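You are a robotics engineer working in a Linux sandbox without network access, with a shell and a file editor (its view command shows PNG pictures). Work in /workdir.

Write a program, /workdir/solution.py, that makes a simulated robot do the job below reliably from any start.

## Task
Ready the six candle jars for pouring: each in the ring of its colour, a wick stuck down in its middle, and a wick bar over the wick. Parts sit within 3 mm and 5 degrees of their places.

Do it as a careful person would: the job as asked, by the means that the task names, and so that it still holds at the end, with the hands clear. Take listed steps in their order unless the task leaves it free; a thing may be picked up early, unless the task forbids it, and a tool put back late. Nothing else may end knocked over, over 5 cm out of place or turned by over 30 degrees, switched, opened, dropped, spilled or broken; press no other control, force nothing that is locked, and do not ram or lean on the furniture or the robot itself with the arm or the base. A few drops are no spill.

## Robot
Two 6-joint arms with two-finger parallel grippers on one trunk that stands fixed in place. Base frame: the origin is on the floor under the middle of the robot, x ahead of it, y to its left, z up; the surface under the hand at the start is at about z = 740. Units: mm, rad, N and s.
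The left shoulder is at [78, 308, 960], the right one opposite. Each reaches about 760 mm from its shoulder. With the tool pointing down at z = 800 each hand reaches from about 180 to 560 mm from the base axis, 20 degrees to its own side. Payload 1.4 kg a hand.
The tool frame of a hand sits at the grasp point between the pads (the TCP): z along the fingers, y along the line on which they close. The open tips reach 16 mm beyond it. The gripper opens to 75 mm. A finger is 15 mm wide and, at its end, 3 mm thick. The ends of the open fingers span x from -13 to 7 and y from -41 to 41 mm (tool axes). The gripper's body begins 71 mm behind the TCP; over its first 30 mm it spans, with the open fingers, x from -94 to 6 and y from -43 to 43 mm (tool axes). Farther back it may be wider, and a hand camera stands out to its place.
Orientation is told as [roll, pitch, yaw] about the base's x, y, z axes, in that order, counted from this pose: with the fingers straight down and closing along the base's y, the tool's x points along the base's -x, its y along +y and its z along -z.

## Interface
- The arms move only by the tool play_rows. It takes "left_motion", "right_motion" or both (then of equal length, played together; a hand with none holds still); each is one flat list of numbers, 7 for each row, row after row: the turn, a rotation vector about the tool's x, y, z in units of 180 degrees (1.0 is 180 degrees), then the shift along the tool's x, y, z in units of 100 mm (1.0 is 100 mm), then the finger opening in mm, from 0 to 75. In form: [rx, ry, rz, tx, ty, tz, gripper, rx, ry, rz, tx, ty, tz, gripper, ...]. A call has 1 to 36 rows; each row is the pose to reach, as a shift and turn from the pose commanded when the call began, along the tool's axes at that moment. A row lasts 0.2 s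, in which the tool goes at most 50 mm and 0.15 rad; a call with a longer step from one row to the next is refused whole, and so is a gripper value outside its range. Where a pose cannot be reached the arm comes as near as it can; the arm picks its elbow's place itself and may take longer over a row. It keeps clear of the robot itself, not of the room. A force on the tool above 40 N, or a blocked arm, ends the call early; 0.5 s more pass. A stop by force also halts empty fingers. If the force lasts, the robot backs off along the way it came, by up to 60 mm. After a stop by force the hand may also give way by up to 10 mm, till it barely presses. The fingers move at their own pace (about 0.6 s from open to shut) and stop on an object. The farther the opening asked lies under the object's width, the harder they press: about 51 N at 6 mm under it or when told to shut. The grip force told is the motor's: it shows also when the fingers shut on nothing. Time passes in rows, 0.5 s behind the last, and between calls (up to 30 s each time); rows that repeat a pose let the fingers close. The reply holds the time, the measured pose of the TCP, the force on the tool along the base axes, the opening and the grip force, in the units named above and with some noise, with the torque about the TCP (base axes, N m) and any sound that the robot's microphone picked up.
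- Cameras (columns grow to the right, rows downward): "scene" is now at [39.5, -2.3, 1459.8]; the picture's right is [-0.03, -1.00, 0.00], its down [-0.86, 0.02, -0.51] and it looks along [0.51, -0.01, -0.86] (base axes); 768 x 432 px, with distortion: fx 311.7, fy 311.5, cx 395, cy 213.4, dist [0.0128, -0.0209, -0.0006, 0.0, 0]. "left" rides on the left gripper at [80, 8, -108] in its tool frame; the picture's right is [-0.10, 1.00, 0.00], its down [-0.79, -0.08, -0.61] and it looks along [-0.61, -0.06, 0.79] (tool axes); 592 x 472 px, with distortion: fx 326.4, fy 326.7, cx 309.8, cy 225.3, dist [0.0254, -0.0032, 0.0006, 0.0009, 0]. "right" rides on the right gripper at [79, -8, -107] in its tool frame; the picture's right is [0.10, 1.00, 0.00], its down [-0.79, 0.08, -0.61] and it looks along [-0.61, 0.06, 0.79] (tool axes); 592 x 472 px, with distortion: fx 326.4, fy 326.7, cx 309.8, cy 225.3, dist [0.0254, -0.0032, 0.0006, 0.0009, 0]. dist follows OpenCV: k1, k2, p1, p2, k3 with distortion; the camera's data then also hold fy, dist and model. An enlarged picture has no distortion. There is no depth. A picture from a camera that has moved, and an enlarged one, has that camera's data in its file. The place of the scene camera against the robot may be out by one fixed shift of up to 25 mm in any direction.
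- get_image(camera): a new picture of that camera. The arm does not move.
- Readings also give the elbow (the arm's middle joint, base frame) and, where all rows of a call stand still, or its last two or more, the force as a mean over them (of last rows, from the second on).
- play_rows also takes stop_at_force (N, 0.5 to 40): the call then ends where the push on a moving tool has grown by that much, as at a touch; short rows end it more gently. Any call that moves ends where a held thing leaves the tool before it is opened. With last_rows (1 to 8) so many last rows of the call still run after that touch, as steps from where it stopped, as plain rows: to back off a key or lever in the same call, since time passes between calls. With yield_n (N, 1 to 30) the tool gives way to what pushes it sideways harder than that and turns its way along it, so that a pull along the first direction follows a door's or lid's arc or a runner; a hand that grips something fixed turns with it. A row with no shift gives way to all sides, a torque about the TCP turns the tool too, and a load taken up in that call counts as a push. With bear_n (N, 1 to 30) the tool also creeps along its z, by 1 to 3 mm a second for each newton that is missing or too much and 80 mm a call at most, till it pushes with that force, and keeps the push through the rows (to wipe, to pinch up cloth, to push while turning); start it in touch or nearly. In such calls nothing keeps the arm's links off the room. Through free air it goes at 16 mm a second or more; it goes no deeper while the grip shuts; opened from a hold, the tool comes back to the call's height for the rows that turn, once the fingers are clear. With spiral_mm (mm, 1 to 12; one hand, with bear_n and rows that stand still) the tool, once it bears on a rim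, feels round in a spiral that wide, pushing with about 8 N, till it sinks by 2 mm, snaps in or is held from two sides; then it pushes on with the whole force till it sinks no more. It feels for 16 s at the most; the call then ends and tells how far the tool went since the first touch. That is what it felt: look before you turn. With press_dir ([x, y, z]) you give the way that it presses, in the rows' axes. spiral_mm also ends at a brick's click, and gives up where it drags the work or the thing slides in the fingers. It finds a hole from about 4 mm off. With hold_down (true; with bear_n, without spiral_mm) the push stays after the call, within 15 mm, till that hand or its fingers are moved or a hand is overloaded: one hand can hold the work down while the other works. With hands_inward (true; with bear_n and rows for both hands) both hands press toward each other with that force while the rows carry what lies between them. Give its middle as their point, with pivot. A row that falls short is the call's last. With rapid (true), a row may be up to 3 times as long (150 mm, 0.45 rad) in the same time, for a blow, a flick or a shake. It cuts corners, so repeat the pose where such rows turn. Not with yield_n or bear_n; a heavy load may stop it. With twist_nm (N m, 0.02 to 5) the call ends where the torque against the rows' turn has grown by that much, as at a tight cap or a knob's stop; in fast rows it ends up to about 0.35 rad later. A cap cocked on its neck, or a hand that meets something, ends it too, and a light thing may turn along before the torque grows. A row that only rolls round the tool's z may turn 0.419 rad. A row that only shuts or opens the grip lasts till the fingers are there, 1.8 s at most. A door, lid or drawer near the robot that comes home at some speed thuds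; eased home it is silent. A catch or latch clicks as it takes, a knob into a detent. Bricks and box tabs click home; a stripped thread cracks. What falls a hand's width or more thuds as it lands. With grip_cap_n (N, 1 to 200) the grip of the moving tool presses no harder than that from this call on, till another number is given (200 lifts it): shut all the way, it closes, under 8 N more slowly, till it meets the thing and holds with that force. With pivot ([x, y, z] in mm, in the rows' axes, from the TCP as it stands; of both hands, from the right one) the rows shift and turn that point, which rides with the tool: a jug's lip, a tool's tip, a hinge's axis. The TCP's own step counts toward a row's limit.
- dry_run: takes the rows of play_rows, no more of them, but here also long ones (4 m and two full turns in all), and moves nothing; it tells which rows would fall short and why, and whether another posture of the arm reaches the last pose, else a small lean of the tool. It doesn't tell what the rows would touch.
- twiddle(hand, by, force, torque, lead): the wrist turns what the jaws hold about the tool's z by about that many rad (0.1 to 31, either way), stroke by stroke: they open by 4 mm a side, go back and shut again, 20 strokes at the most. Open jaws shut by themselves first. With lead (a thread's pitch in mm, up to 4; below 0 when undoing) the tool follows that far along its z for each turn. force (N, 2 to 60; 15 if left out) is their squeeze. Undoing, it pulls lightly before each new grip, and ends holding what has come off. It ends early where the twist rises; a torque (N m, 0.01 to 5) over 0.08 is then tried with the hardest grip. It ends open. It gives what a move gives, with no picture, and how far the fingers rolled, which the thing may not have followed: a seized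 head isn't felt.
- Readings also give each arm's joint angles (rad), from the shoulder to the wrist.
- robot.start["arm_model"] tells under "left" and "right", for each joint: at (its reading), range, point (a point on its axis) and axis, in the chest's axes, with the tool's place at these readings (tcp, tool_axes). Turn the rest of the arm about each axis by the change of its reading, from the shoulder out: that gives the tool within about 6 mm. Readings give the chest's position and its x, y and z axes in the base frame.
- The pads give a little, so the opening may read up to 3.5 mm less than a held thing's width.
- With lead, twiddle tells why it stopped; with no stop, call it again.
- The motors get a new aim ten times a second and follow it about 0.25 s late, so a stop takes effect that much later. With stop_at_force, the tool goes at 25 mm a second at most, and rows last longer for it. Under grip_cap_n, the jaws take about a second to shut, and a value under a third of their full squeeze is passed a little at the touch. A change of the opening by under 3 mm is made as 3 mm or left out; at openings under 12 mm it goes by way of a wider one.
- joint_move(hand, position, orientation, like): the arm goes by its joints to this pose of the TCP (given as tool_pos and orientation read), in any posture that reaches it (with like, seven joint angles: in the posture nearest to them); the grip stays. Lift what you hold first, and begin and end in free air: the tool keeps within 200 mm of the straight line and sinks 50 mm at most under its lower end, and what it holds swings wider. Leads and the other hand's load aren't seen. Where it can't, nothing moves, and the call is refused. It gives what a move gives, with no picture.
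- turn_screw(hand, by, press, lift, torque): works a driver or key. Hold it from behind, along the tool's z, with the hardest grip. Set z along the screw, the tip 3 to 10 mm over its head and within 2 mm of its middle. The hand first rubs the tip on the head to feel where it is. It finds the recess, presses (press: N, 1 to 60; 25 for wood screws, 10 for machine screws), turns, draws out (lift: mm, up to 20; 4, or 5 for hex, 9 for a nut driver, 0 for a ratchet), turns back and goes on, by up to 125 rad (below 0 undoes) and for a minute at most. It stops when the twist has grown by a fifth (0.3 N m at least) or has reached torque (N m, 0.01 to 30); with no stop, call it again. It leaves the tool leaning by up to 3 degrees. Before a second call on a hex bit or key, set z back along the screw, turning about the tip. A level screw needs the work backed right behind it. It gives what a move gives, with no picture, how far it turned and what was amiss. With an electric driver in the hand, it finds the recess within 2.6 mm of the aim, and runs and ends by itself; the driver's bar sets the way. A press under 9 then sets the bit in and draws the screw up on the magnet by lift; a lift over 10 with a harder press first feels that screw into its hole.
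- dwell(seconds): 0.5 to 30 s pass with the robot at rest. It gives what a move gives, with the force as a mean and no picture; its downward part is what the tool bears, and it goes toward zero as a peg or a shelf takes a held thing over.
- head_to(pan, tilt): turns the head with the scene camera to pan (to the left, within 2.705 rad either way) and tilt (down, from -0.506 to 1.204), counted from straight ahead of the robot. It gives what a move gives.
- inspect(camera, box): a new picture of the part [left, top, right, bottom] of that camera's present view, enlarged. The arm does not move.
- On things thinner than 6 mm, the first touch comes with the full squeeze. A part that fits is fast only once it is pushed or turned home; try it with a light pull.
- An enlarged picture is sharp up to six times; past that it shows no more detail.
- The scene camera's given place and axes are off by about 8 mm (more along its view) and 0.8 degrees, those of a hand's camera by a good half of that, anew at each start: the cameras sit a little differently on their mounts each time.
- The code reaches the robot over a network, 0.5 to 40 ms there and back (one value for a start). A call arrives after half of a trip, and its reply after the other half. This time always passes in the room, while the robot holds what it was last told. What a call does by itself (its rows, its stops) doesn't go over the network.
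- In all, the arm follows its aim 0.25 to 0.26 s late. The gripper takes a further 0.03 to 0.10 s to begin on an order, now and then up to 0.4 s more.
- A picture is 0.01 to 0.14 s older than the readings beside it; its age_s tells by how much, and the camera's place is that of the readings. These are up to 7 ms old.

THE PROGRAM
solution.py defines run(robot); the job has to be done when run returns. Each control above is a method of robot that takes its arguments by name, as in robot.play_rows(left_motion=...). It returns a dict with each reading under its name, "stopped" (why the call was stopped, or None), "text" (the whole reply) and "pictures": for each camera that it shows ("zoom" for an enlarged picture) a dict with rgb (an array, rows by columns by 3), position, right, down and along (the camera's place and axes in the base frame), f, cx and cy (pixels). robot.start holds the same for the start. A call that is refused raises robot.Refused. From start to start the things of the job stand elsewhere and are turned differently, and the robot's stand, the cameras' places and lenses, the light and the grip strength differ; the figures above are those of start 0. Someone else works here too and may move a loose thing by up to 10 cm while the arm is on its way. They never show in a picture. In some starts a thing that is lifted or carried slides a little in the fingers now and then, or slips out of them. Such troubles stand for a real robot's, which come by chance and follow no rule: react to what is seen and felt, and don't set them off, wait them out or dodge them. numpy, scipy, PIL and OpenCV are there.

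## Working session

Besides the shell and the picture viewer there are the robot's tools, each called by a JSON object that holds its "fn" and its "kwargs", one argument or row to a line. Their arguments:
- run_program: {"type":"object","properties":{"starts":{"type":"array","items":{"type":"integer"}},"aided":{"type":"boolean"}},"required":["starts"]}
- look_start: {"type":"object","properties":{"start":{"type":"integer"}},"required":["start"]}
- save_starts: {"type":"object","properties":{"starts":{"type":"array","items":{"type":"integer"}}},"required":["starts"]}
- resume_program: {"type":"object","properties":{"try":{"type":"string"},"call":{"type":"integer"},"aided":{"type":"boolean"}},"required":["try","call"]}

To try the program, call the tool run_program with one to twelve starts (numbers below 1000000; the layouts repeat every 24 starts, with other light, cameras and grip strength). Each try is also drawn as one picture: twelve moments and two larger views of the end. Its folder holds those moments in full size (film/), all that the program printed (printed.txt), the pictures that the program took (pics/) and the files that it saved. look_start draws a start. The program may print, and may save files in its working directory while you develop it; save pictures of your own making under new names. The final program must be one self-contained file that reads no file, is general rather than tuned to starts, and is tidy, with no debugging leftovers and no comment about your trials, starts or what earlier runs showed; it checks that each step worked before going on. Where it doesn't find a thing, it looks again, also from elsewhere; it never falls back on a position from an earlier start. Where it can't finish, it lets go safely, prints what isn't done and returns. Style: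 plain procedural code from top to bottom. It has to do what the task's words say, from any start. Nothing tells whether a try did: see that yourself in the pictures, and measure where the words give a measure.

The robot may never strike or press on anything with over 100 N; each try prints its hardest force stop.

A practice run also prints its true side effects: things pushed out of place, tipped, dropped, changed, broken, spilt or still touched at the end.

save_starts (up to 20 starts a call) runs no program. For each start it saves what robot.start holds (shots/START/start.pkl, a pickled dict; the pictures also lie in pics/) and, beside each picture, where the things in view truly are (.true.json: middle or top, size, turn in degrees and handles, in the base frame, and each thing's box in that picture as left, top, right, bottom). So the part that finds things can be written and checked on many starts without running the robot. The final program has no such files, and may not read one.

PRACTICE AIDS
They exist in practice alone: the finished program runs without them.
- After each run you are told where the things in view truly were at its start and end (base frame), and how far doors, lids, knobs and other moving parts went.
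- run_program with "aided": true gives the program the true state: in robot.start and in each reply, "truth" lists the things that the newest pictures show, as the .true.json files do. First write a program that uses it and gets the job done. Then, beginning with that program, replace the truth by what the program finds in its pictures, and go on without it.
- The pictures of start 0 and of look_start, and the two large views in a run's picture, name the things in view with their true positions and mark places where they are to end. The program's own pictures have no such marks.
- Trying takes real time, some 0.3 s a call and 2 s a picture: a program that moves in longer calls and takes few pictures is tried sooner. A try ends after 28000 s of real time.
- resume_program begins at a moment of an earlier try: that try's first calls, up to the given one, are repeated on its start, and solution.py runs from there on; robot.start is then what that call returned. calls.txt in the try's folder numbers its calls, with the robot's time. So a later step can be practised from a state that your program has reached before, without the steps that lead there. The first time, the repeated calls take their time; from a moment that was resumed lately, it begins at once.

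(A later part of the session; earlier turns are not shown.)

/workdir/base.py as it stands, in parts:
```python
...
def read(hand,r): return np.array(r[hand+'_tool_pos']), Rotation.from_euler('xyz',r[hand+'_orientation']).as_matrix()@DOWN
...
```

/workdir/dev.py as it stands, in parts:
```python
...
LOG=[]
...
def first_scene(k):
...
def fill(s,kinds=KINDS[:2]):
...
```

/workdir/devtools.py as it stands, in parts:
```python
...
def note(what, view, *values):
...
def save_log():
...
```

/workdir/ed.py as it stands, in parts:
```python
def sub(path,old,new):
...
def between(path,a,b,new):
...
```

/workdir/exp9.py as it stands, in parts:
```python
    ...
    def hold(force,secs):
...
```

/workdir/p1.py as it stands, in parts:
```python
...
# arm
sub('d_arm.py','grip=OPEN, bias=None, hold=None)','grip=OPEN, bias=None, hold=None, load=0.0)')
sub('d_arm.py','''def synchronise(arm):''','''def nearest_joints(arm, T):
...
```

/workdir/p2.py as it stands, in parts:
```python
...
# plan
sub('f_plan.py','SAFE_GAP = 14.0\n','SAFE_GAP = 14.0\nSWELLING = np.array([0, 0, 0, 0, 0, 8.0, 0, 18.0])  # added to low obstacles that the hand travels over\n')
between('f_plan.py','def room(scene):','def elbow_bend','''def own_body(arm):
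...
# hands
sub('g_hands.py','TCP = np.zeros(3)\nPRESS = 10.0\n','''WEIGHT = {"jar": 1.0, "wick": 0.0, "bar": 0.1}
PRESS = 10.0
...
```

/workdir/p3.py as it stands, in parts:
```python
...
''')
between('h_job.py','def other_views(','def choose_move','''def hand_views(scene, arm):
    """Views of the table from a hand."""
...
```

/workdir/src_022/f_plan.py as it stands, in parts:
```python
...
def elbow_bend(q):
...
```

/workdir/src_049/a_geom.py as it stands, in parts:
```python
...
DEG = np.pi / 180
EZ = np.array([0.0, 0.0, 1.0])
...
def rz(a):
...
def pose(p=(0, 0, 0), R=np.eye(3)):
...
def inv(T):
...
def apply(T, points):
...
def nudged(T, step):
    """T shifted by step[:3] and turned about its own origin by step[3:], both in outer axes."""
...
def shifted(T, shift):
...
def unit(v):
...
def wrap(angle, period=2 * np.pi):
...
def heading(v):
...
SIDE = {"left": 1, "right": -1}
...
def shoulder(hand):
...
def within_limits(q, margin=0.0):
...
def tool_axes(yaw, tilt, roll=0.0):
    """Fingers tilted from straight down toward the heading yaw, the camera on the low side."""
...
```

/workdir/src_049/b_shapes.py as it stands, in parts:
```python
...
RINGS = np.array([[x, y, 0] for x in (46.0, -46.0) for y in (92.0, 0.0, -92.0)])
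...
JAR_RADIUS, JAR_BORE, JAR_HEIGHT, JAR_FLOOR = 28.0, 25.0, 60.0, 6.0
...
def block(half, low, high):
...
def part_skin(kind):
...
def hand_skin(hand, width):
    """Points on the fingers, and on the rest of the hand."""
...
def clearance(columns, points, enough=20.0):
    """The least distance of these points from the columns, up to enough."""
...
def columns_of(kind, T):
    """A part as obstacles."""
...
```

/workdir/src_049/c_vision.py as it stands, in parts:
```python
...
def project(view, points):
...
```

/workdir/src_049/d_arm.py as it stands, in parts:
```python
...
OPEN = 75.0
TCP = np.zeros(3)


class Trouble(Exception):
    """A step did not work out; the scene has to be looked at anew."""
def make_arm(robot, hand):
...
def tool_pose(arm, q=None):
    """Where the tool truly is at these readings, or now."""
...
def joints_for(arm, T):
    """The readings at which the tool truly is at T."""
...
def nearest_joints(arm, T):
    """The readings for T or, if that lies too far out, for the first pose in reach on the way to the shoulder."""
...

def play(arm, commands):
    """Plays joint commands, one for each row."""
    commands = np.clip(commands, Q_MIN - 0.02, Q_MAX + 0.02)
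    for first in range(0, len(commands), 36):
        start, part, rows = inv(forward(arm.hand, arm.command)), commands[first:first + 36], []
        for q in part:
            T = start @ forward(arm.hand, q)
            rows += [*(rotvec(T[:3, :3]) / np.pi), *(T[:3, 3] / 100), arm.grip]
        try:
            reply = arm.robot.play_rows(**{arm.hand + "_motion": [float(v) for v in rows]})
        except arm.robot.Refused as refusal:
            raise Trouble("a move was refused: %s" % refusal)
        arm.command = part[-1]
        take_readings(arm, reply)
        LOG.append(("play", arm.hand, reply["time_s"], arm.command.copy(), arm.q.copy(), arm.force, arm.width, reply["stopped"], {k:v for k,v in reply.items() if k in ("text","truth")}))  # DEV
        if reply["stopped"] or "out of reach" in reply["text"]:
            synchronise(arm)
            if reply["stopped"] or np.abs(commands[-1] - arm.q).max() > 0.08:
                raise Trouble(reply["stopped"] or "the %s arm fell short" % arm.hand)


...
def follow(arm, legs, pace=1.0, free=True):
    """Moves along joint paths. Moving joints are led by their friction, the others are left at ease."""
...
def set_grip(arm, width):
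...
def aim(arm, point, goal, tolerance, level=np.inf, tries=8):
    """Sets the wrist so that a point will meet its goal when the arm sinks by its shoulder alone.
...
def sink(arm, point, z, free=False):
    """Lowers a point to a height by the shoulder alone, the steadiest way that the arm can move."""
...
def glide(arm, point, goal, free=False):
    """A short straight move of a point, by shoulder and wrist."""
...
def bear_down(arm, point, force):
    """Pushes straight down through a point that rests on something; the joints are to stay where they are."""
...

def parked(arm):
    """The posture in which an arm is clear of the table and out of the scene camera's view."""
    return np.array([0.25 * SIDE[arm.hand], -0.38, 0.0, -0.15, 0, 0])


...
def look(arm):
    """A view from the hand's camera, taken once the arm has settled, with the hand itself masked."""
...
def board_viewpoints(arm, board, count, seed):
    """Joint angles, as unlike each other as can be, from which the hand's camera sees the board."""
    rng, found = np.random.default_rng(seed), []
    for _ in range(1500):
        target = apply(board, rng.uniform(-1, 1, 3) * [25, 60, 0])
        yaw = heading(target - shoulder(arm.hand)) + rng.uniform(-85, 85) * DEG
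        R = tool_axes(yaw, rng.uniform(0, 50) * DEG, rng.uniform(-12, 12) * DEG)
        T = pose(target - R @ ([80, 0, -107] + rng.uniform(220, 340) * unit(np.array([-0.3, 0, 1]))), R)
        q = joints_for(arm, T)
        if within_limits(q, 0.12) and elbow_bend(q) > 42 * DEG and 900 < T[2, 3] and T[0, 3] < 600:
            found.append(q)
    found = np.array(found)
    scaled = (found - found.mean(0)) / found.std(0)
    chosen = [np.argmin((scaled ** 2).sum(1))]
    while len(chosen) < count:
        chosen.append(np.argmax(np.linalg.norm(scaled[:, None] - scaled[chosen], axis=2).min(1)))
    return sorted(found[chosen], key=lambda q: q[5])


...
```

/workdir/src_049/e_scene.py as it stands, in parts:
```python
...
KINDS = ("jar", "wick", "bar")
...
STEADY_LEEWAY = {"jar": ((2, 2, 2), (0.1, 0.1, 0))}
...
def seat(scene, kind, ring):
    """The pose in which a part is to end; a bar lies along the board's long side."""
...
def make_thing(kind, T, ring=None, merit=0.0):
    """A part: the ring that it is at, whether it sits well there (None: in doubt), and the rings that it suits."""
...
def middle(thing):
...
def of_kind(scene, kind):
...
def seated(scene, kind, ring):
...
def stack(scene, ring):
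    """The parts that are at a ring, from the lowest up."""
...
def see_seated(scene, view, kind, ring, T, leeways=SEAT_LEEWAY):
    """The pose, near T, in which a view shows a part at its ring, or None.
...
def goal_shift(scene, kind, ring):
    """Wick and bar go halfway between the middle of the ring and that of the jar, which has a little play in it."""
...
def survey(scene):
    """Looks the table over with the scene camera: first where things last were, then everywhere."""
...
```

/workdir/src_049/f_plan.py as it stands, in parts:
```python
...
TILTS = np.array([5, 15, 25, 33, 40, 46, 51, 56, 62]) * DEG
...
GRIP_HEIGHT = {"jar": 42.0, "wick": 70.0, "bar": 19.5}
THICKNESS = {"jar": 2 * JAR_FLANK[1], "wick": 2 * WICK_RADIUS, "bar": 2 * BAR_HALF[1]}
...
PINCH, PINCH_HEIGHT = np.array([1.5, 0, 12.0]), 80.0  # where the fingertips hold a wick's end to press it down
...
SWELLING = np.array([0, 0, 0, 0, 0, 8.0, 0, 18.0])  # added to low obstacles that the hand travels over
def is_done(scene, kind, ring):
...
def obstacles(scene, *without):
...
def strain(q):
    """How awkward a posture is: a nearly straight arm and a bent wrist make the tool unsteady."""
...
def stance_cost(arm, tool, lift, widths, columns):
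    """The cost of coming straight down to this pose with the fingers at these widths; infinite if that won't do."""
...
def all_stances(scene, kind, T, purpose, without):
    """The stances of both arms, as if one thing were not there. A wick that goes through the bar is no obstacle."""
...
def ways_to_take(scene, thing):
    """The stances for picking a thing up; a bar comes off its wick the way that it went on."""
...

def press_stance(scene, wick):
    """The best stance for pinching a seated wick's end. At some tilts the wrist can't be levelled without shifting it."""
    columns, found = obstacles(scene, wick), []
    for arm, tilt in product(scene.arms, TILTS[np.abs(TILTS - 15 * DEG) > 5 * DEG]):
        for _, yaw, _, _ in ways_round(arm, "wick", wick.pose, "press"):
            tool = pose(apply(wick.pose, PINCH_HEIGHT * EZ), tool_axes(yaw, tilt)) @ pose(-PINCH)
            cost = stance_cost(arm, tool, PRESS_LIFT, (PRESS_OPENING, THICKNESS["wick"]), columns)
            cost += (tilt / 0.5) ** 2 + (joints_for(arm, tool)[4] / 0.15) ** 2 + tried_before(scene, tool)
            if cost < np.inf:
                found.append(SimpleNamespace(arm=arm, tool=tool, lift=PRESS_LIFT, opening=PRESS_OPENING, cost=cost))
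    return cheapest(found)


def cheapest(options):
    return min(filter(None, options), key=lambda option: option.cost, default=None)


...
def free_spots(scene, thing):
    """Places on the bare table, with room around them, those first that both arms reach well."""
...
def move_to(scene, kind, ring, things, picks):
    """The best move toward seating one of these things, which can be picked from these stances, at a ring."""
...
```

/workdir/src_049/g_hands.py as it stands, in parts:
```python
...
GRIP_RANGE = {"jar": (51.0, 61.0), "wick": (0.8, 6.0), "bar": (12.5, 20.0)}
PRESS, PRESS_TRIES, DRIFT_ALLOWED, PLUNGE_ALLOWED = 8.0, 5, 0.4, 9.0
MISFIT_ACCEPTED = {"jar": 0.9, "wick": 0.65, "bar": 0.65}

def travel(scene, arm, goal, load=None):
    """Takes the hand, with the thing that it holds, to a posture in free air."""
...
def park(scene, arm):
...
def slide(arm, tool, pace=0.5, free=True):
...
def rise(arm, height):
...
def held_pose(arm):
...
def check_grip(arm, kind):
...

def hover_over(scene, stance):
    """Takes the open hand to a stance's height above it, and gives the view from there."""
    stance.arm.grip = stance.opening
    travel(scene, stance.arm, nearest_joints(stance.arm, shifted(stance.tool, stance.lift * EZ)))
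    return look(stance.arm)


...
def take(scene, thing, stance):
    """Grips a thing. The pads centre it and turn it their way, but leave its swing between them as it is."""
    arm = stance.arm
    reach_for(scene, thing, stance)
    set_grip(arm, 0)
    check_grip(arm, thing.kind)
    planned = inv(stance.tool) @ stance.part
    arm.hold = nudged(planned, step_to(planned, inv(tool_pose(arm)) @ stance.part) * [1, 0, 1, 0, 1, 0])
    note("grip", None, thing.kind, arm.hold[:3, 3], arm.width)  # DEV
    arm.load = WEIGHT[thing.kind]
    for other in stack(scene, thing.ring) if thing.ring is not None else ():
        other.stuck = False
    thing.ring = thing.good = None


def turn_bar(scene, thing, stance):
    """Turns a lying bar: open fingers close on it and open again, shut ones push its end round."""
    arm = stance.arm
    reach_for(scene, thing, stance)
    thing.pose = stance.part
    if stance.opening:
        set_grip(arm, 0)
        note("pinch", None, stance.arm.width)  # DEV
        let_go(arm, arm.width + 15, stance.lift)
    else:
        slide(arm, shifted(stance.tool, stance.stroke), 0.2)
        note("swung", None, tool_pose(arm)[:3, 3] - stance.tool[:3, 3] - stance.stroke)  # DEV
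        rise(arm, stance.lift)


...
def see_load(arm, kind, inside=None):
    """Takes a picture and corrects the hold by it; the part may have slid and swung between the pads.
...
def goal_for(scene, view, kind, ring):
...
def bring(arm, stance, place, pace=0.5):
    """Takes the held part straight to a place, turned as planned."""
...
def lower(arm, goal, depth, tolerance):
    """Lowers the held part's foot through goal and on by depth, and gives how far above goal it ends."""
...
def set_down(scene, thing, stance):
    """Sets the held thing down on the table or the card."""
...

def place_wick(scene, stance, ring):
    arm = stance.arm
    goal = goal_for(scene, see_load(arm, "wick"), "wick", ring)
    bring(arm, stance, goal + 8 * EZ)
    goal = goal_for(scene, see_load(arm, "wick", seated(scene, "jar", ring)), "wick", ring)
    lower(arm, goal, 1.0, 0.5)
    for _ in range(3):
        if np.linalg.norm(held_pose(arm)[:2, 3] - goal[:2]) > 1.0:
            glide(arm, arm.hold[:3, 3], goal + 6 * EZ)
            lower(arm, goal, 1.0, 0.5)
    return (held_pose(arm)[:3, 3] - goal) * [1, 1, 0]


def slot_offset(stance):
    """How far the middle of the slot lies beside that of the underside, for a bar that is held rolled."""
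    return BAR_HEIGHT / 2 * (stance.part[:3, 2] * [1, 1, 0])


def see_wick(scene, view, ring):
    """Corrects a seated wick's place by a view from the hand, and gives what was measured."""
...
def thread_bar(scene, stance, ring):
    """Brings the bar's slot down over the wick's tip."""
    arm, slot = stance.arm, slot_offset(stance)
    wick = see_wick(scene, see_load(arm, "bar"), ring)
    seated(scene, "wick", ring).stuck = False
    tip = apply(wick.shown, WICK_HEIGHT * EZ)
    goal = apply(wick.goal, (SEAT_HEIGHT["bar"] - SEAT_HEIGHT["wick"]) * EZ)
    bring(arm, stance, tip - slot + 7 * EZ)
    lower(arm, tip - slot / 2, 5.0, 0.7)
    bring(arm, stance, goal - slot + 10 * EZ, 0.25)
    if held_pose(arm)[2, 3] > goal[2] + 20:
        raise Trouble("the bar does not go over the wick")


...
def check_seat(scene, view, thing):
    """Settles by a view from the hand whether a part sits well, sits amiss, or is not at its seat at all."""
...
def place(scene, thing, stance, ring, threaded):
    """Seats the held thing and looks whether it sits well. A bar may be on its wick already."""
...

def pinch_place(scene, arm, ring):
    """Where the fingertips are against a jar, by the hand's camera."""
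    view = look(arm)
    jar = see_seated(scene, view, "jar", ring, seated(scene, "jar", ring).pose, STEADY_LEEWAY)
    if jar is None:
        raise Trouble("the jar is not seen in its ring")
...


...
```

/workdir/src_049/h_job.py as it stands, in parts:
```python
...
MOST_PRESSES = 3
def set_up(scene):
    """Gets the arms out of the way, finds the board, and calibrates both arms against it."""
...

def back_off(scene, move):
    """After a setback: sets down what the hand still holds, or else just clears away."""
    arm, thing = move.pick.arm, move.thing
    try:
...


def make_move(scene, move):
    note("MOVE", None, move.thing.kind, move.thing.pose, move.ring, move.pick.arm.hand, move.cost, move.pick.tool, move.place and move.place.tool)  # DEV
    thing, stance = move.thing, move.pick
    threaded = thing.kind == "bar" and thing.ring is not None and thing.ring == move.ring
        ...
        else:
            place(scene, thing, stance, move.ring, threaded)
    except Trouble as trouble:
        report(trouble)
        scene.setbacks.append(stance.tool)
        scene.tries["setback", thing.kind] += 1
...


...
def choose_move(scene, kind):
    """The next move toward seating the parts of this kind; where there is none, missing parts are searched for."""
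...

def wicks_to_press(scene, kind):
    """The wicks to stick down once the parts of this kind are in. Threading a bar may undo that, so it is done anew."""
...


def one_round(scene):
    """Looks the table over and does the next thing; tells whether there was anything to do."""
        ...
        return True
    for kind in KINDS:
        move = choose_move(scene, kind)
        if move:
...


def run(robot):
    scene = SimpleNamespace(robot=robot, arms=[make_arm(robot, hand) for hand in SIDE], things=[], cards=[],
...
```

```bash
cd /workdir; cat ed.py; python3 - <<'E'
from ed import *
sub('d_arm.py','''def play(arm, commands):
    """Plays joint commands, one for each row."""''','''def play(arm, commands, rapid=False):
    """Plays joint commands, one for each row."""''')
sub('d_arm.py','''play_rows(**{arm.hand + "_motion": [float(v) for v in rows]})''','''play_rows(rapid=rapid, **{arm.hand + "_motion": [float(v) for v in rows]})''')
sub('d_arm.py','''def parked(arm):''','''def relax(arm, rows):
    """Takes the commands back to where the joints are, so that none of them pushes."""
    play(arm, np.linspace(arm.command, arm.q + arm.bias, rows + 1)[1:], rapid=True)


def parked(arm):''')
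sub('d_arm.py','''TCP = np.zeros(3)
''','''TCP, CAMERA = np.zeros(3), np.array([80.0, 0, -107])
''')
sub('d_arm.py','R @ ([80, 0, -107] + rng','R @ (CAMERA + rng')
sub('f_plan.py','''def cheapest(options):''','''def side_stance(scene, arm, T, sight):
    """The best posture from which the hand's camera sees a seated wick at T from across a line of sight."""
    rng, rough = np.random.default_rng(0), []
    outward = heading(T[:3, 3] - shoulder(arm.hand))
    for swing, tilt, spin, ahead, aside, distance in rng.uniform([-1, 0, -1.8, -0.4, -0.45, 170],
                                                                 [1, 1.1, 1.8, -0.15, 0.45, 250], (2500, 6)):
        R = tool_axes(outward + swing, tilt) @ rz(spin)
        ray = R @ unit(np.array([ahead, aside, 1]))
        across = np.cross(unit(ray * [1, 1, 0]), sight)[2]
        if abs(across) > 0.5 and 30 * DEG < np.arcsin(-ray[2]) < 58 * DEG:
            tool = pose(apply(T, JAR_HEIGHT * EZ) - distance * ray - R @ CAMERA, R)
            rough.append(SimpleNamespace(tool=tool, q=joints_for(arm, tool), cost=20 / across ** 2 + distance / 20))
    rough = sorted((way for way in rough if within_limits(way.q, 0.1)), key=lambda way: way.cost + strain(way.q))[:25]
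    for way in rough:
        way.cost += stance_cost(arm, way.tool, 0, [arm.grip], obstacles(scene) + SWELLING)
    return cheapest(way for way in rough if way.cost < np.inf)


def cheapest(options):''')
s=open('src/g_hands.py').read()
s=s[:s.index('def pinch_place(')]+'''# ---------------------------------------------------------------- sticking a wick down
# The glue takes only under a firm, straight push, and lets go if the wick is tilted by half a degree.

PRESS, PRESS_TRIES, DRIFT_ALLOWED, PLUNGE_ALLOWED = 8.0, 3, 0.5, 9.0
WELL_CENTRED = 1.5
HOLD_BACK, EASE = None, 1  # DEV


def reach_for_wick(scene, wick, stance):
    """Brings the open fingertips round a seated wick's end, and gives what was seen of the wick."""
    arm, point = stance.arm, PINCH + [0, stance.arm.aside, 0]
    stance.tool = pinch_pose(wick.pose, stance.tool[:3, :3])
    slide(arm, shifted(stance.tool, 8 * EZ))
    seen = see_wick(scene, look(arm), wick.ring)
    end = apply(seen.shown, PINCH_HEIGHT * EZ)
    for _ in range(4):
        aim(arm, point, end, 0.45, 0.2 * DEG)
        sink(arm, point, end[2], free=True)
        relax(arm, 3)
        miss = apply(tool_pose(arm), point) - end
        note("at wick", None, miss @ rz(heading(-stance.tool[:3, 0])), tool_pose(arm)[2, 1] / DEG)  # DEV
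        if miss[2] < 3.5:
            return seen
    raise Trouble("the fingers do not get down to the wick")


def centre_wick(scene, wick, stance):
    """Lifts a seated wick a little and sets it down in the middle."""
    arm, seen = stance.arm, reach_for_wick(scene, wick, stance)
    grip(arm, "wick")
    arm.hold = inv(tool_pose(arm)) @ seen.shown
    arm.hold[1, 3] += arm.aside - apply(arm.hold, PINCH_HEIGHT * EZ)[1]
    unstick(arm, wick)
    glide(arm, arm.hold[:3, 3], held_pose(arm)[:3, 3] + 6 * EZ)
    wick.pose = shifted(wick.pose, (seen.goal - seen.shown)[:3, 3] + stand_wick(arm, seen.goal[:3, 3]))
    note("CENTRED", None, wick.ring, (seen.shown - seen.goal)[:3, 3], held_pose(arm)[:3, 3] - seen.goal[:3, 3])  # DEV
    set_grip(arm, stance.opening)
    arm.hold = None


def pinch_place(scene, arm, ring):
    """Where the fingertips are against a jar, by the hand's camera."""
    view = look(arm)
    jar = see_seated(scene, view, "jar", ring, seated(scene, "jar", ring).pose, STEADY_LEEWAY)
    if jar is None:
        raise Trouble("the jar is not seen in its ring")
    return apply(view.tool, PINCH) - jar[:3, 3]


def press_once(scene, wick, stance):
    """Pinches a seated wick's end and presses it down; tells whether it was pressed hard and straight enough."""
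    arm = stance.arm
    reach_for_wick(scene, wick, stance)
    start = pinch_place(scene, arm, wick.ring)
    q0 = arm.q.copy()  # DEV
    grip(arm, "wick")
    q1, f0, roll = arm.q.copy(), arm.force[2], tool_pose(arm)[2, 1] / DEG  # DEV
    foot = PINCH - PINCH_HEIGHT * tool_pose(arm)[2, :3]
    bear_down(arm, foot, PRESS)
    drift, felt = (pinch_place(scene, arm, wick.ring) - start) * [1, 1, 0], arm.force[2]
    q2 = arm.q.copy()  # DEV
    if HOLD_BACK: bear_down(arm, foot, HOLD_BACK); note("held back", None, (pinch_place(scene, arm, wick.ring) - start) @ rz(heading(-stance.tool[:3, 0])), arm.force[2])  # DEV
    height, arm.grip = apply(tool_pose(arm), PINCH)[2], stance.opening
    held = apply(tool_pose(arm), PINCH)  # DEV
    relax(arm, EASE + int(abs(np.sum((arm.command - arm.q)[1:4])) > 0.42))
    plunge = height - apply(tool_pose(arm), PINCH)[2]
    wick.pose = shifted(wick.pose, drift)
    note("PRESSED", None, wick.ring, PRESS, f0, felt, drift @ rz(heading(-stance.tool[:3, 0])), roll, HOLD_BACK, start[2] - 86, (apply(tool_pose(arm), PINCH) - held) @ rz(heading(-stance.tool[:3, 0])), np.arccos(-stance.tool[2, 2]) / DEG, elbow_bend(q0) / DEG, (q1 - q0) * 1e3, (q2 - q1) * 1e3, plunge)  # DEV
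    on_bar = plunge > PLUNGE_ALLOWED and seated(scene, "bar", wick.ring)
    return felt > 0.6 * PRESS and np.linalg.norm(drift) < DRIFT_ALLOWED and not on_bar


def check_wick(scene, arm, wick):
    """Looks whether a wick and its bar sit well. How far off the wick is along one view takes a second one to tell."""
    view, parts = look(arm), stack(scene, wick.ring)[1:]
    for thing in parts:
        thing.looks, thing.good = 0, None
    for thing in parts:
        check_seat(scene, view, thing)
    sight = unit((wick.pose - view.camera)[:3, 3] * [1, 1, 0])
    stance, before = side_stance(scene, arm, wick.pose, sight), wick.pose
    if stance:
        travel(scene, arm, stance.q)
        view, wick.good = look(arm), None
        check_seat(scene, view, wick)
        across = np.cross(EZ, (before - view.camera)[:3, 3])
        wick.pose = shifted(before, sight * ((wick.pose - before)[:3, 3] @ across) / (sight @ across))
        check_seat(scene, view, wick)
        note("SIDE", view, wick.ring, np.arcsin(sight @ unit(across)) / DEG, (before - seat(scene, "wick", wick.ring))[:2, 3], (wick.pose - seat(scene, "wick", wick.ring))[:2, 3], (wick.pose - seated(scene, "jar", wick.ring).pose)[:2, 3])  # DEV


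def press_wick(scene, wick):
    """Sticks a seated wick down in the middle of its jar."""
    stance = press_stance(scene, wick)
    scene.tries["press", wick.ring] += 1
    if stance is None:
        raise Trouble("no hand can press the wick of ring %d" % (wick.ring + 1))
    arm = stance.arm
    for other in scene.arms:
        if other is not arm:
            park(scene, other)
    scene.setbacks.append(stance.tool)
    arm.grip, wick.stuck = stance.opening, False
    travel(scene, arm, nearest_joints(arm, shifted(stance.tool, stance.lift * EZ)))
    try:
        off = (wick.pose - seat(scene, "wick", wick.ring))[:3, 3] - goal_shift(scene, "wick", wick.ring)
        if np.linalg.norm(off[:2]) > WELL_CENTRED:
            centre_wick(scene, wick, stance)
        wick.stuck = any(press_once(scene, wick, stance) for _ in range(PRESS_TRIES))
    finally:
        if arm.grip < stance.opening:
            arm.grip, arm.hold = stance.opening, None
            relax(arm, 2)
        wick.good = None
        slide(arm, shifted(stance.tool, stance.lift * EZ))
    check_wick(scene, arm, wick)
    if wick.stuck and wick.good:
        scene.setbacks.pop()
        scene.tries["press", wick.ring] = 0


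'''
s=s.replace('PRESS, PRESS_TRIES, DRIFT_ALLOWED, PLUNGE_ALLOWED = 8.0, 5, 0.4, 9.0\n','')
open('src/g_hands.py','w').write(s)
sub('g_hands.py','''def hover_over(''','''def grip(arm, kind):
    set_grip(arm, 0)
    check_grip(arm, kind)


def unstick(arm, wick):
    """Rocks a held wick, so that its glue does not take the jar along."""
    q, wick.stuck = arm.q.copy(), False
    for turn in (0.022, 0.0):
        follow(arm, [[q + [0, 0, 0, 0, turn, 0]]], 0.3, False)


def hover_over(''')
sub('g_hands.py','''    set_grip(arm, 0)
    check_grip(arm, thing.kind)
    planned =''','''    grip(arm, thing.kind)
    planned =''')
sub('g_hands.py','''        other.stuck = False
    thing.ring''','''        other.stuck = False
    if thing.kind == "wick" and thing.ring is not None:
        unstick(arm, thing)
    thing.ring''')
between('g_hands.py','def place_wick(','def slot_offset(','''def stand_wick(arm, goal):
    """Stands the held wick on the floor of a jar, and gives by how much it misses the goal."""
    lower(arm, goal, 1.0, 0.5)
    for _ in range(3):
        if np.linalg.norm(held_pose(arm)[:2, 3] - goal[:2]) > 1.0:
            glide(arm, arm.hold[:3, 3], goal + 6 * EZ)
            lower(arm, goal, 1.0, 0.5)
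    return (held_pose(arm)[:3, 3] - goal) * [1, 1, 0]


def place_wick(scene, stance, ring):
    arm = stance.arm
    goal = goal_for(scene, see_load(arm, "wick"), "wick", ring)
    bring(arm, stance, goal + 8 * EZ)
    return stand_wick(arm, goal_for(scene, see_load(arm, "wick", seated(scene, "jar", ring)), "wick", ring))


''')
sub('g_hands.py','held_pose(arm)[2, 3] > goal[2] + 20','held_pose(arm)[2, 3] > tip[2] - 8')
sub('f_plan.py','''def press_stance(scene, wick):''','''def pinch_pose(T, R):
    """The pose of the tool, turned to R, in which the fingertips are at the end of a wick at T."""
    return pose(apply(T, PINCH_HEIGHT * EZ), R) @ pose(-PINCH)


def press_stance(scene, wick):''')
sub('f_plan.py','pose(apply(wick.pose, PINCH_HEIGHT * EZ), tool_axes(yaw, tilt)) @ pose(-PINCH)','pinch_pose(wick.pose, tool_axes(yaw, tilt))')
E
sed -n '/^def stand_wick/,/^def see_wick/p' src/g_hands.py
```

```text
def sub(path,old,new):
    path='/workdir/src/'+path; s=open(path).read(); assert s.count(old)==1,(path,old,s.count(old)); open(path,'w').write(s.replace(old,new))
def between(path,a,b,new):
    path='/workdir/src/'+path; s=open(path).read(); i=s.index(a); j=s.index(b,i) if b else len(s); open(path,'w').write(s[:i]+new+s[j:])
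def stand_wick(arm, goal):
    """Stands the held wick on the floor of a jar, and gives by how much it misses the goal."""
    lower(arm, goal, 1.0, 0.5)
    for _ in range(3):
        if np.linalg.norm(held_pose(arm)[:2, 3] - goal[:2]) > 1.0:
            glide(arm, arm.hold[:3, 3], goal + 6 * EZ)
            lower(arm, goal, 1.0, 0.5)
    return (held_pose(arm)[:3, 3] - goal) * [1, 1, 0]


def place_wick(scene, stance, ring):
    arm = stance.arm
    goal = goal_for(scene, see_load(arm, "wick"), "wick", ring)
    bring(arm, stance, goal + 8 * EZ)
    return stand_wick(arm, goal_for(scene, see_load(arm, "wick", seated(scene, "jar", ring)), "wick", ring))


def slot_offset(stance):
    """How far the middle of the slot lies beside that of the underside, for a bar that is held rolled."""
    return BAR_HEIGHT / 2 * (stance.part[:3, 2] * [1, 1, 0])


def see_wick(scene, view, ring):
```

```bash
cd /workdir; python3 - <<'E'
from ed import *
sub('g_hands.py','return apply(view.tool, PINCH) - jar[:3, 3]','return apply(view.tool, PINCH) - apply(jar, JAR_HEIGHT * EZ)')
sub('g_hands.py','start[2] - 86','start[2] - 26')
between('h_job.py','def wicks_to_press(','def one_round(','''def wicks_to_press(scene):
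    """The seated wicks that are off their middle or not stuck down. Threading a bar may undo the glue."""
    stacks = [stack(scene, ring) for ring in range(len(RINGS)) if scene.tries["press", ring] < MOST_PRESSES]
    return [parts[1] for parts in stacks if len(parts) > 1 and parts[0].good
            and (not parts[1].good or parts[-1].good and not parts[1].stuck)]


''')
between('h_job.py','    for kind in KINDS:\n        move = choose_move','def run(','''    move = None if wicks_to_press(scene) else next(filter(None, (choose_move(scene, kind) for kind in KINDS)), None)
    if move and not make_move(scene, move):
        return True
    wicks = wicks_to_press(scene)
    for wick in wicks:
        press_wick(scene, wick)
    return bool(move or wicks)


''')
sub('h_job.py','''def make_move(scene, move):
''','''def make_move(scene, move):
    """Carries a move out, and tells whether it went without a setback."""
''')
sub('h_job.py','''            turn_bar(scene, thing, stance)
            return
''','''            turn_bar(scene, thing, stance)
            return True
''')
sub('h_job.py','''            place(scene, thing, stance, move.ring, threaded)
    except Trouble as trouble:
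''','''            place(scene, thing, stance, move.ring, threaded)
        return True
    except Trouble as trouble:
''')
sub('h_job.py','''        back_off(scene, move)
''','''        back_off(scene, move)
        return False
''')
E
cat > bond.py <<'E'
def parkall(scene):
    for arm in scene.arms: park(scene, arm)
def truth_near(truth, at, r=60):
    d = {}
    for t in sorted(truth or [], key=lambda t: -np.linalg.norm(np.array(t['centre']) - at)):
        if np.linalg.norm(np.array(t['centre']) - at) < r: d[t['name'][-4:].strip()] = t
    return d
def peek(scene, near):
    pixels = project(scene.overview, block((45, 45), -20, 100) + near)
    box = [int(v) for v in (*pixels.min(0), *pixels.max(0))]
    d = truth_near(scene.robot.inspect(camera="scene", box=box).get("truth"), near + 45 * EZ, 55)
    return np.subtract(d['wick']['centre'], d['jar']['centre']) * [1, 1, 0] if 'jar' in d and 'wick' in d else None
def bond_stance(scene, ring):
    jar, bar = seated(scene, 'jar', ring), seated(scene, 'bar', ring)
    if not bar: return cheapest(all_stances(scene, 'jar', jar.pose, 'place', jar).values())
    found = []; columns = obstacles(scene, jar, bar); above = apply(bar.pose, part_skin('bar'))
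    for arm, tilt, yaw in product(scene.arms, TILTS, range(-100, 101, 10)):
        part = pose(jar.pose[:3, 3], rz(yaw * DEG)); tool = part @ pose([0, 0, GRIP_HEIGHT['jar']], tool_axes(0, tilt))
        if within_limits(joints_for(arm, tool), 0.1):
            cost = stance_cost(arm, tool, 45.0, (68.0, THICKNESS['jar']), columns)
            if cost < np.inf:
                gap = min(clearance(columns_of('bar', bar.pose), apply(tool, hand_skin(arm.hand, w)[0])) for w in (68.0, THICKNESS['jar']))
                if gap > 2.0: found.append(SimpleNamespace(arm=arm, hold=None, part=part, tool=tool, lift=45.0, opening=68.0, cost=cost + 40 / gap))
    return cheapest(found)
def tilt_test(scene, ring, put_back=True):
    parkall(scene); jar, wick, bar = (seated(scene, k, ring) for k in KINDS); at = jar.pose[:3, 3].copy(); before = peek(scene, at)
    stance = bond_stance(scene, ring)
    if stance is None: note('RESULT', None, ring, None, before); return None
    arm = stance.arm; was = wick.stuck
    take(scene, jar, stance)
    scene.things = [t for t in scene.things if t is not wick and t is not bar]
    slide(arm, shifted(tool_pose(arm), 30 * EZ), 0.25, False); rise(arm, 50)
    slide(arm, shifted(tool_pose(arm), 50 * EZ + (np.linalg.norm((shoulder(arm.hand) - at)[:2]) - 440) * unit((shoulder(arm.hand) - at) * [1, 1, 0])))
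    T = tool_pose(arm); look(arm); d0 = truth_near([e for e in LOG if e[0] == 'look'][-1][7], held_pose(arm)[:3, 3] + 45 * EZ, 65)
    options = [nudged(T, np.r_[0, 0, 0, s * 46 * DEG, 0, 0]) for s in (1, -1)]
    T2 = min(options, key=lambda X: strain(joints_for(arm, X)) + 1e3 * (not within_limits(joints_for(arm, X), 0.05)))
    slide(arm, T2, 0.5); look(arm); d = truth_near([e for e in LOG if e[0] == 'look'][-1][7], apply(held_pose(arm), 45 * EZ), 65)
    slide(arm, T, 0.5); look(arm); d1 = truth_near([e for e in LOG if e[0] == 'look'][-1][7], held_pose(arm)[:3, 3] + 45 * EZ, 65)
    rel = lambda d: np.r_[np.subtract(d['wick']['centre'], d['jar']['centre']), d['wick']['tilt'], d['jar']['tilt']] if 'wick' in d and 'jar' in d else np.full(5, np.nan)
    a, b, c = rel(d0), rel(d), rel(d1)
    stuck = bool(abs(b[3] - b[4]) < 2.5 and np.linalg.norm((a - c)[:2]) < 2.5)
    note('RESULT', None, ring, stuck, before, a, b, c, was)
    if put_back:
        scene.tries['jar', ring] = 4
        place(scene, jar, stance, ring, False); parkall(scene); after = peek(scene, at)
        scene.things.append(wick); wick.pose = pose(jar.pose[:3, 3] + JAR_FLOOR * EZ + after); wick.looks = 0; wick.good = False; wick.stuck = False
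    else:
        arm.grip = 0.0; jar.ring = None; T = held_pose(arm)
        spots = [s for s in free_spots(scene, jar)]
        for spot in sorted(spots, key=lambda s: np.linalg.norm(s[:2, 3] - shoulder(arm.hand)[:2]) + 300 * (np.linalg.norm(s[:2, 3] - shoulder(arm.hand)[:2]) < 270)):
            turn = heading(spot[:3, 3] - shoulder(arm.hand)) - heading(at - shoulder(arm.hand)); part = pose(spot[:3, 3], rz(turn) @ stance.part[:3, :3])
            tool = part @ inv(arm.hold)
            if stance_cost(arm, tool, 45.0, (68.0,), obstacles(scene, jar)) < np.inf: break
        down = SimpleNamespace(arm=arm, part=part, tool=tool, lift=75.0, opening=68.0)
        set_down(scene, jar, down)
        scene.things += [make_thing('wick', shifted(part, 6 * EZ)), make_thing('bar', pose(part[:3, 3] + 56 * EZ, rz(turn + np.pi / 2)))]
    return stuck
E
cat > t82.py <<'E'
from dev import *
exec(open('bond.py').read())
for k in (0,4,7,13):
    s=first_scene(k); fill(s,KINDS)
    out=[]
    for r in (3,4,5,0,1,2):
        w=seated(s,'wick',r); t=time.time(); p=press_stance(s,w); p.arm.grip=18.0
        cam=apply(shifted(p.tool,30*EZ),CAMERA); sight=unit((w.pose[:3,3]-cam)*[1,1,0]); sd=side_stance(s,p.arm,w.pose,sight); t=time.time()-t
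        ray=w.pose[:3,3]+60*EZ-apply(sd.tool,CAMERA) if sd else None
        b=bond_stance(s,r)
        print(k,r,p.arm.hand,'tilt %.0f'%(np.arccos(-p.tool[2,2])/DEG),sd and 'side %.0f el %.0f d %.0f cost %.0f z %.0f'%(wrap(heading(ray)-heading(sight))/DEG,np.arcsin(-unit(ray)[2])/DEG,np.linalg.norm(ray),sd.cost,sd.tool[2,3]),sd and sd.q,'%.1fs'%t,b and (b.arm.hand,round(b.cost),round(heading(b.part[:3,0])/DEG),round(np.arccos(-b.tool[2,2])/DEG)))
        s.things=[t for t in s.things if t.ring!=r]
E
python3 t82.py
```

```text
0 3 right tilt 25 side 87 el 53 d 173 cost 30 z 885 [ 0.59  0.74 -0.32 -0.83  0.27  1.42] 0.7s ('left', 4, -90, 46)
0 4 right tilt 5 side -89 el 57 d 173 cost 30 z 883 [ 0.41  0.75 -0.39 -0.6  -0.21 -1.28] 0.5s ('left', 3, -90, 46)
0 5 right tilt 5 side -89 el 57 d 173 cost 30 z 883 [ 0.21  0.63 -0.18 -0.68 -0.22 -1.27] 0.5s ('left', 4, -80, 56)
0 0 right tilt 33 side -81 el 57 d 187 cost 33 z 910 [ 0.55  0.76 -0.4  -0.82 -0.48 -1.89] 0.5s ('left', 5, -80, 51)
0 1 right tilt 25 side 87 el 53 d 173 cost 31 z 885 [ 0.36  0.95 -0.7  -0.66  0.27  1.43] 0.5s ('left', 6, -70, 56)
0 2 right tilt 25 side 87 el 53 d 173 cost 30 z 885 [ 0.19  0.82 -0.47 -0.77  0.27  1.43] 0.5s ('right', 6, 80, 40)
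4 3 left tilt 25 side 87 el 53 d 173 cost 30 z 885 [-0.52  0.93 -0.65 -0.68  0.26  1.43] 0.5s ('left', 4, -90, 46)
4 4 right tilt 25 side 87 el 53 d 173 cost 30 z 885 [ 0.47  0.85 -0.51 -0.75  0.27  1.42] 0.5s ('left', 4, -90, 51)
4 5 right tilt 25 side -89 el 57 d 173 cost 30 z 883 [ 0.29  0.91 -0.67 -0.48 -0.21 -1.28] 0.5s ('left', 5, -80, 56)
4 0 left tilt 40 side -77 el 43 d 173 cost 33 z 910 [-0.32  0.89 -0.52 -0.97 -0.76 -1.7 ] 0.5s ('left', 7, -80, 62)
4 1 right tilt 40 side -81 el 57 d 187 cost 33 z 910 [ 0.45  0.9  -0.64 -0.71 -0.48 -1.89] 0.5s ('right', 14, 70, 46)
4 2 right tilt 33 side -81 el 57 d 187 cost 33 z 910 [ 0.3   0.74 -0.36 -0.83 -0.48 -1.89] 0.4s ('right', 7, 80, 62)
7 3 right tilt 25 side 87 el 53 d 173 cost 30 z 885 [ 0.59  0.75 -0.34 -0.82  0.27  1.42] 0.4s ('left', 4, -90, 46)
7 4 right tilt 5 side -89 el 57 d 173 cost 30 z 883 [ 0.41  0.75 -0.39 -0.6  -0.21 -1.28] 0.4s ('left', 3, -90, 46)
7 5 right tilt 5 side -89 el 57 d 173 cost 30 z 883 [ 0.21  0.62 -0.17 -0.69 -0.22 -1.27] 0.3s ('left', 4, -80, 56)
7 0 right tilt 33 side -81 el 57 d 187 cost 33 z 910 [ 0.55  0.77 -0.41 -0.81 -0.48 -1.89] 0.4s ('left', 5, -80, 51)
7 1 right tilt 25 side 87 el 53 d 173 cost 31 z 885 [ 0.36  0.95 -0.7  -0.66  0.27  1.43] 0.3s ('right', 7, 80, 33)
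7 2 right tilt 25 side 87 el 53 d 173 cost 30 z 885 [ 0.19  0.81 -0.45 -0.77  0.27  1.43] 0.3s ('right', 6, 80, 40)
13 3 left tilt 5 side -89 el 57 d 173 cost 30 z 883 [-0.3   0.65 -0.21 -0.67 -0.22 -1.27] 0.4s ('left', 5, -90, 40)
13 4 left tilt 5 side -90 el 37 d 171 cost 29 z 872 [-0.33  0.58 -0.01 -1.04 -0.29 -0.47] 0.4s ('left', 5, -90, 40)
13 5 right tilt 25 side 87 el 53 d 173 cost 30 z 885 [ 0.62  0.79 -0.41 -0.79  0.27  1.42] 0.4s ('left', 4, -90, 46)
13 0 left tilt 25 side 87 el 53 d 173 cost 30 z 885 [-0.23  0.84 -0.49 -0.75  0.26  1.43] 0.3s ('left', 6, -80, 40)
13 1 left tilt 25 side -81 el 57 d 187 cost 33 z 910 [-0.35  0.64 -0.18 -0.91 -0.49 -1.89] 0.3s ('left', 5, -80, 40)
13 2 right tilt 33 side -81 el 57 d 187 cost 33 z 910 [ 0.57  0.81 -0.47 -0.79 -0.48 -1.89] 0.3s ('right', 5, 80, 46)
```

```bash
cd /workdir; python3 - <<'E'
from ed import *
between('g_hands.py','def check_wick(','def press_wick(','''def check_wick(scene, arm, wick):
    """Looks whether a wick and its bar sit well. A view does not tell how far away a wick is, so it takes two."""
    view, parts = look(arm), stack(scene, wick.ring)[1:]
    for thing in parts:
        thing.looks, thing.good = 0, None
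    for thing in parts:
        check_seat(scene, view, thing)
    stance = side_stance(scene, arm, wick.pose, unit((wick.pose - view.camera)[:3, 3] * [1, 1, 0]))
    if stance:
        before = wick.pose  # DEV
        travel(scene, arm, stance.q)
        wick.good = None
        check_seat(scene, look(arm), wick)
        note("SIDE", None, wick.ring, (before - seated(scene, "jar", wick.ring).pose)[:2, 3], (wick.pose - seated(scene, "jar", wick.ring).pose)[:2, 3], wick_truth(wick))  # DEV


''')
sub('f_plan.py','cost=20 / across ** 2 + distance / 20','cost=60 / across ** 2 + distance / 20')
sub('f_plan.py','abs(across) > 0.5 and','abs(across) > 0.8 and')
E
cat >> devtools.py <<'E'
def wick_truth(wick):
    truth = [e for e in LOG if e[0] == 'look'][-1][7] or []; at = wick.pose[:3, 3] + 40 * EZ
    d = {t['name'][-4:].strip(): t for t in sorted(truth, key=lambda t: -np.linalg.norm(t['centre'] - at)) if np.linalg.norm(t['centre'] - at) < 55}
    return np.subtract(d['wick']['centre'], d['jar']['centre'])[:2] if 'jar' in d and 'wick' in d else None
E
cat > exp27h.py <<'E'
def seat_one(scene,kind,ring):
    for _ in range(4):
        if is_done(scene,kind,ring) or (kind=='wick' and seated(scene,kind,ring)): return
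        parkall(scene)
        if not seated(scene,kind,ring): survey(scene)
        things = [t for t in of_kind(scene, kind) if not t.good]
        if seated(scene,kind,ring): things=[seated(scene,kind,ring)]
        make_move(scene, move_to(scene, kind, ring, things, [ways_to_take(scene, t) for t in things]))
def session(scene,wick,force,back,tries,nudge):
    global PRESS,HOLD_BACK,PRESS_TRIES,WELL_CENTRED
    PRESS,HOLD_BACK,PRESS_TRIES,WELL_CENTRED=force,back,tries,(-1 if nudge else 1.5); scene.setbacks=[]
    note('TRIAL',None,wick.ring,force,back,tries)
    try: press_wick(scene,wick)
    except Trouble as t: note('SETBACK',None,str(t))
def run(robot):
    cv2.setNumThreads(1)
    scene = SimpleNamespace(robot=robot, arms=[make_arm(robot, hand) for hand in SIDE], things=[], cards=[], setbacks=[], misses=[], tries=Counter())
    set_up(scene); rng=np.random.default_rng(int(abs(robot.start["left_tool_pos"][0]) * 10)); ring=[0,1,2,3,5,0,2,4][rng.integers(8)]; out=''
    try:
        seat_one(scene,'jar',ring); seat_one(scene,'wick',ring); wick=seated(scene,'wick',ring)
        LOG.append(("things", pickle.dumps([scene.things, scene.board, scene.cards, scene.poster, [a.calibration for a in scene.arms]])))
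        for n,back in enumerate(rng.permutation([0,0,6,6])):
            session(scene,wick,13.0,back,1,n>0)
            out+=' %d%s'%(back,'fS'[tilt_test(scene,ring)]); save_log()
        session(scene,wick,8.0,0,3,True); out+=' ok%d'%wick.stuck
        wick.good=True; seat_one(scene,'bar',ring)
        out+=' N%s'%tilt_test(scene,ring,False)
    except Exception as e:
        import traceback; print(traceback.format_exc()[-300:])
    print(ring,out); save_log()
E
cat bond.py exp27h.py > exp27.py; python3 build.py exp27.py; python3 lint.py | grep -v "unused local"
```

```text
2289 lines
unused: ['run']
long lines: [608, 739, 1195, 1953, 1959, 1977, 2049, 2138, 2139, 2181, 2186, 2201, 2224, 2225, 2228, 2235, 2236, 2239, 2240, 2241, 2248, 2252, 2253, 2258, 2276, 2277, 2280]
```

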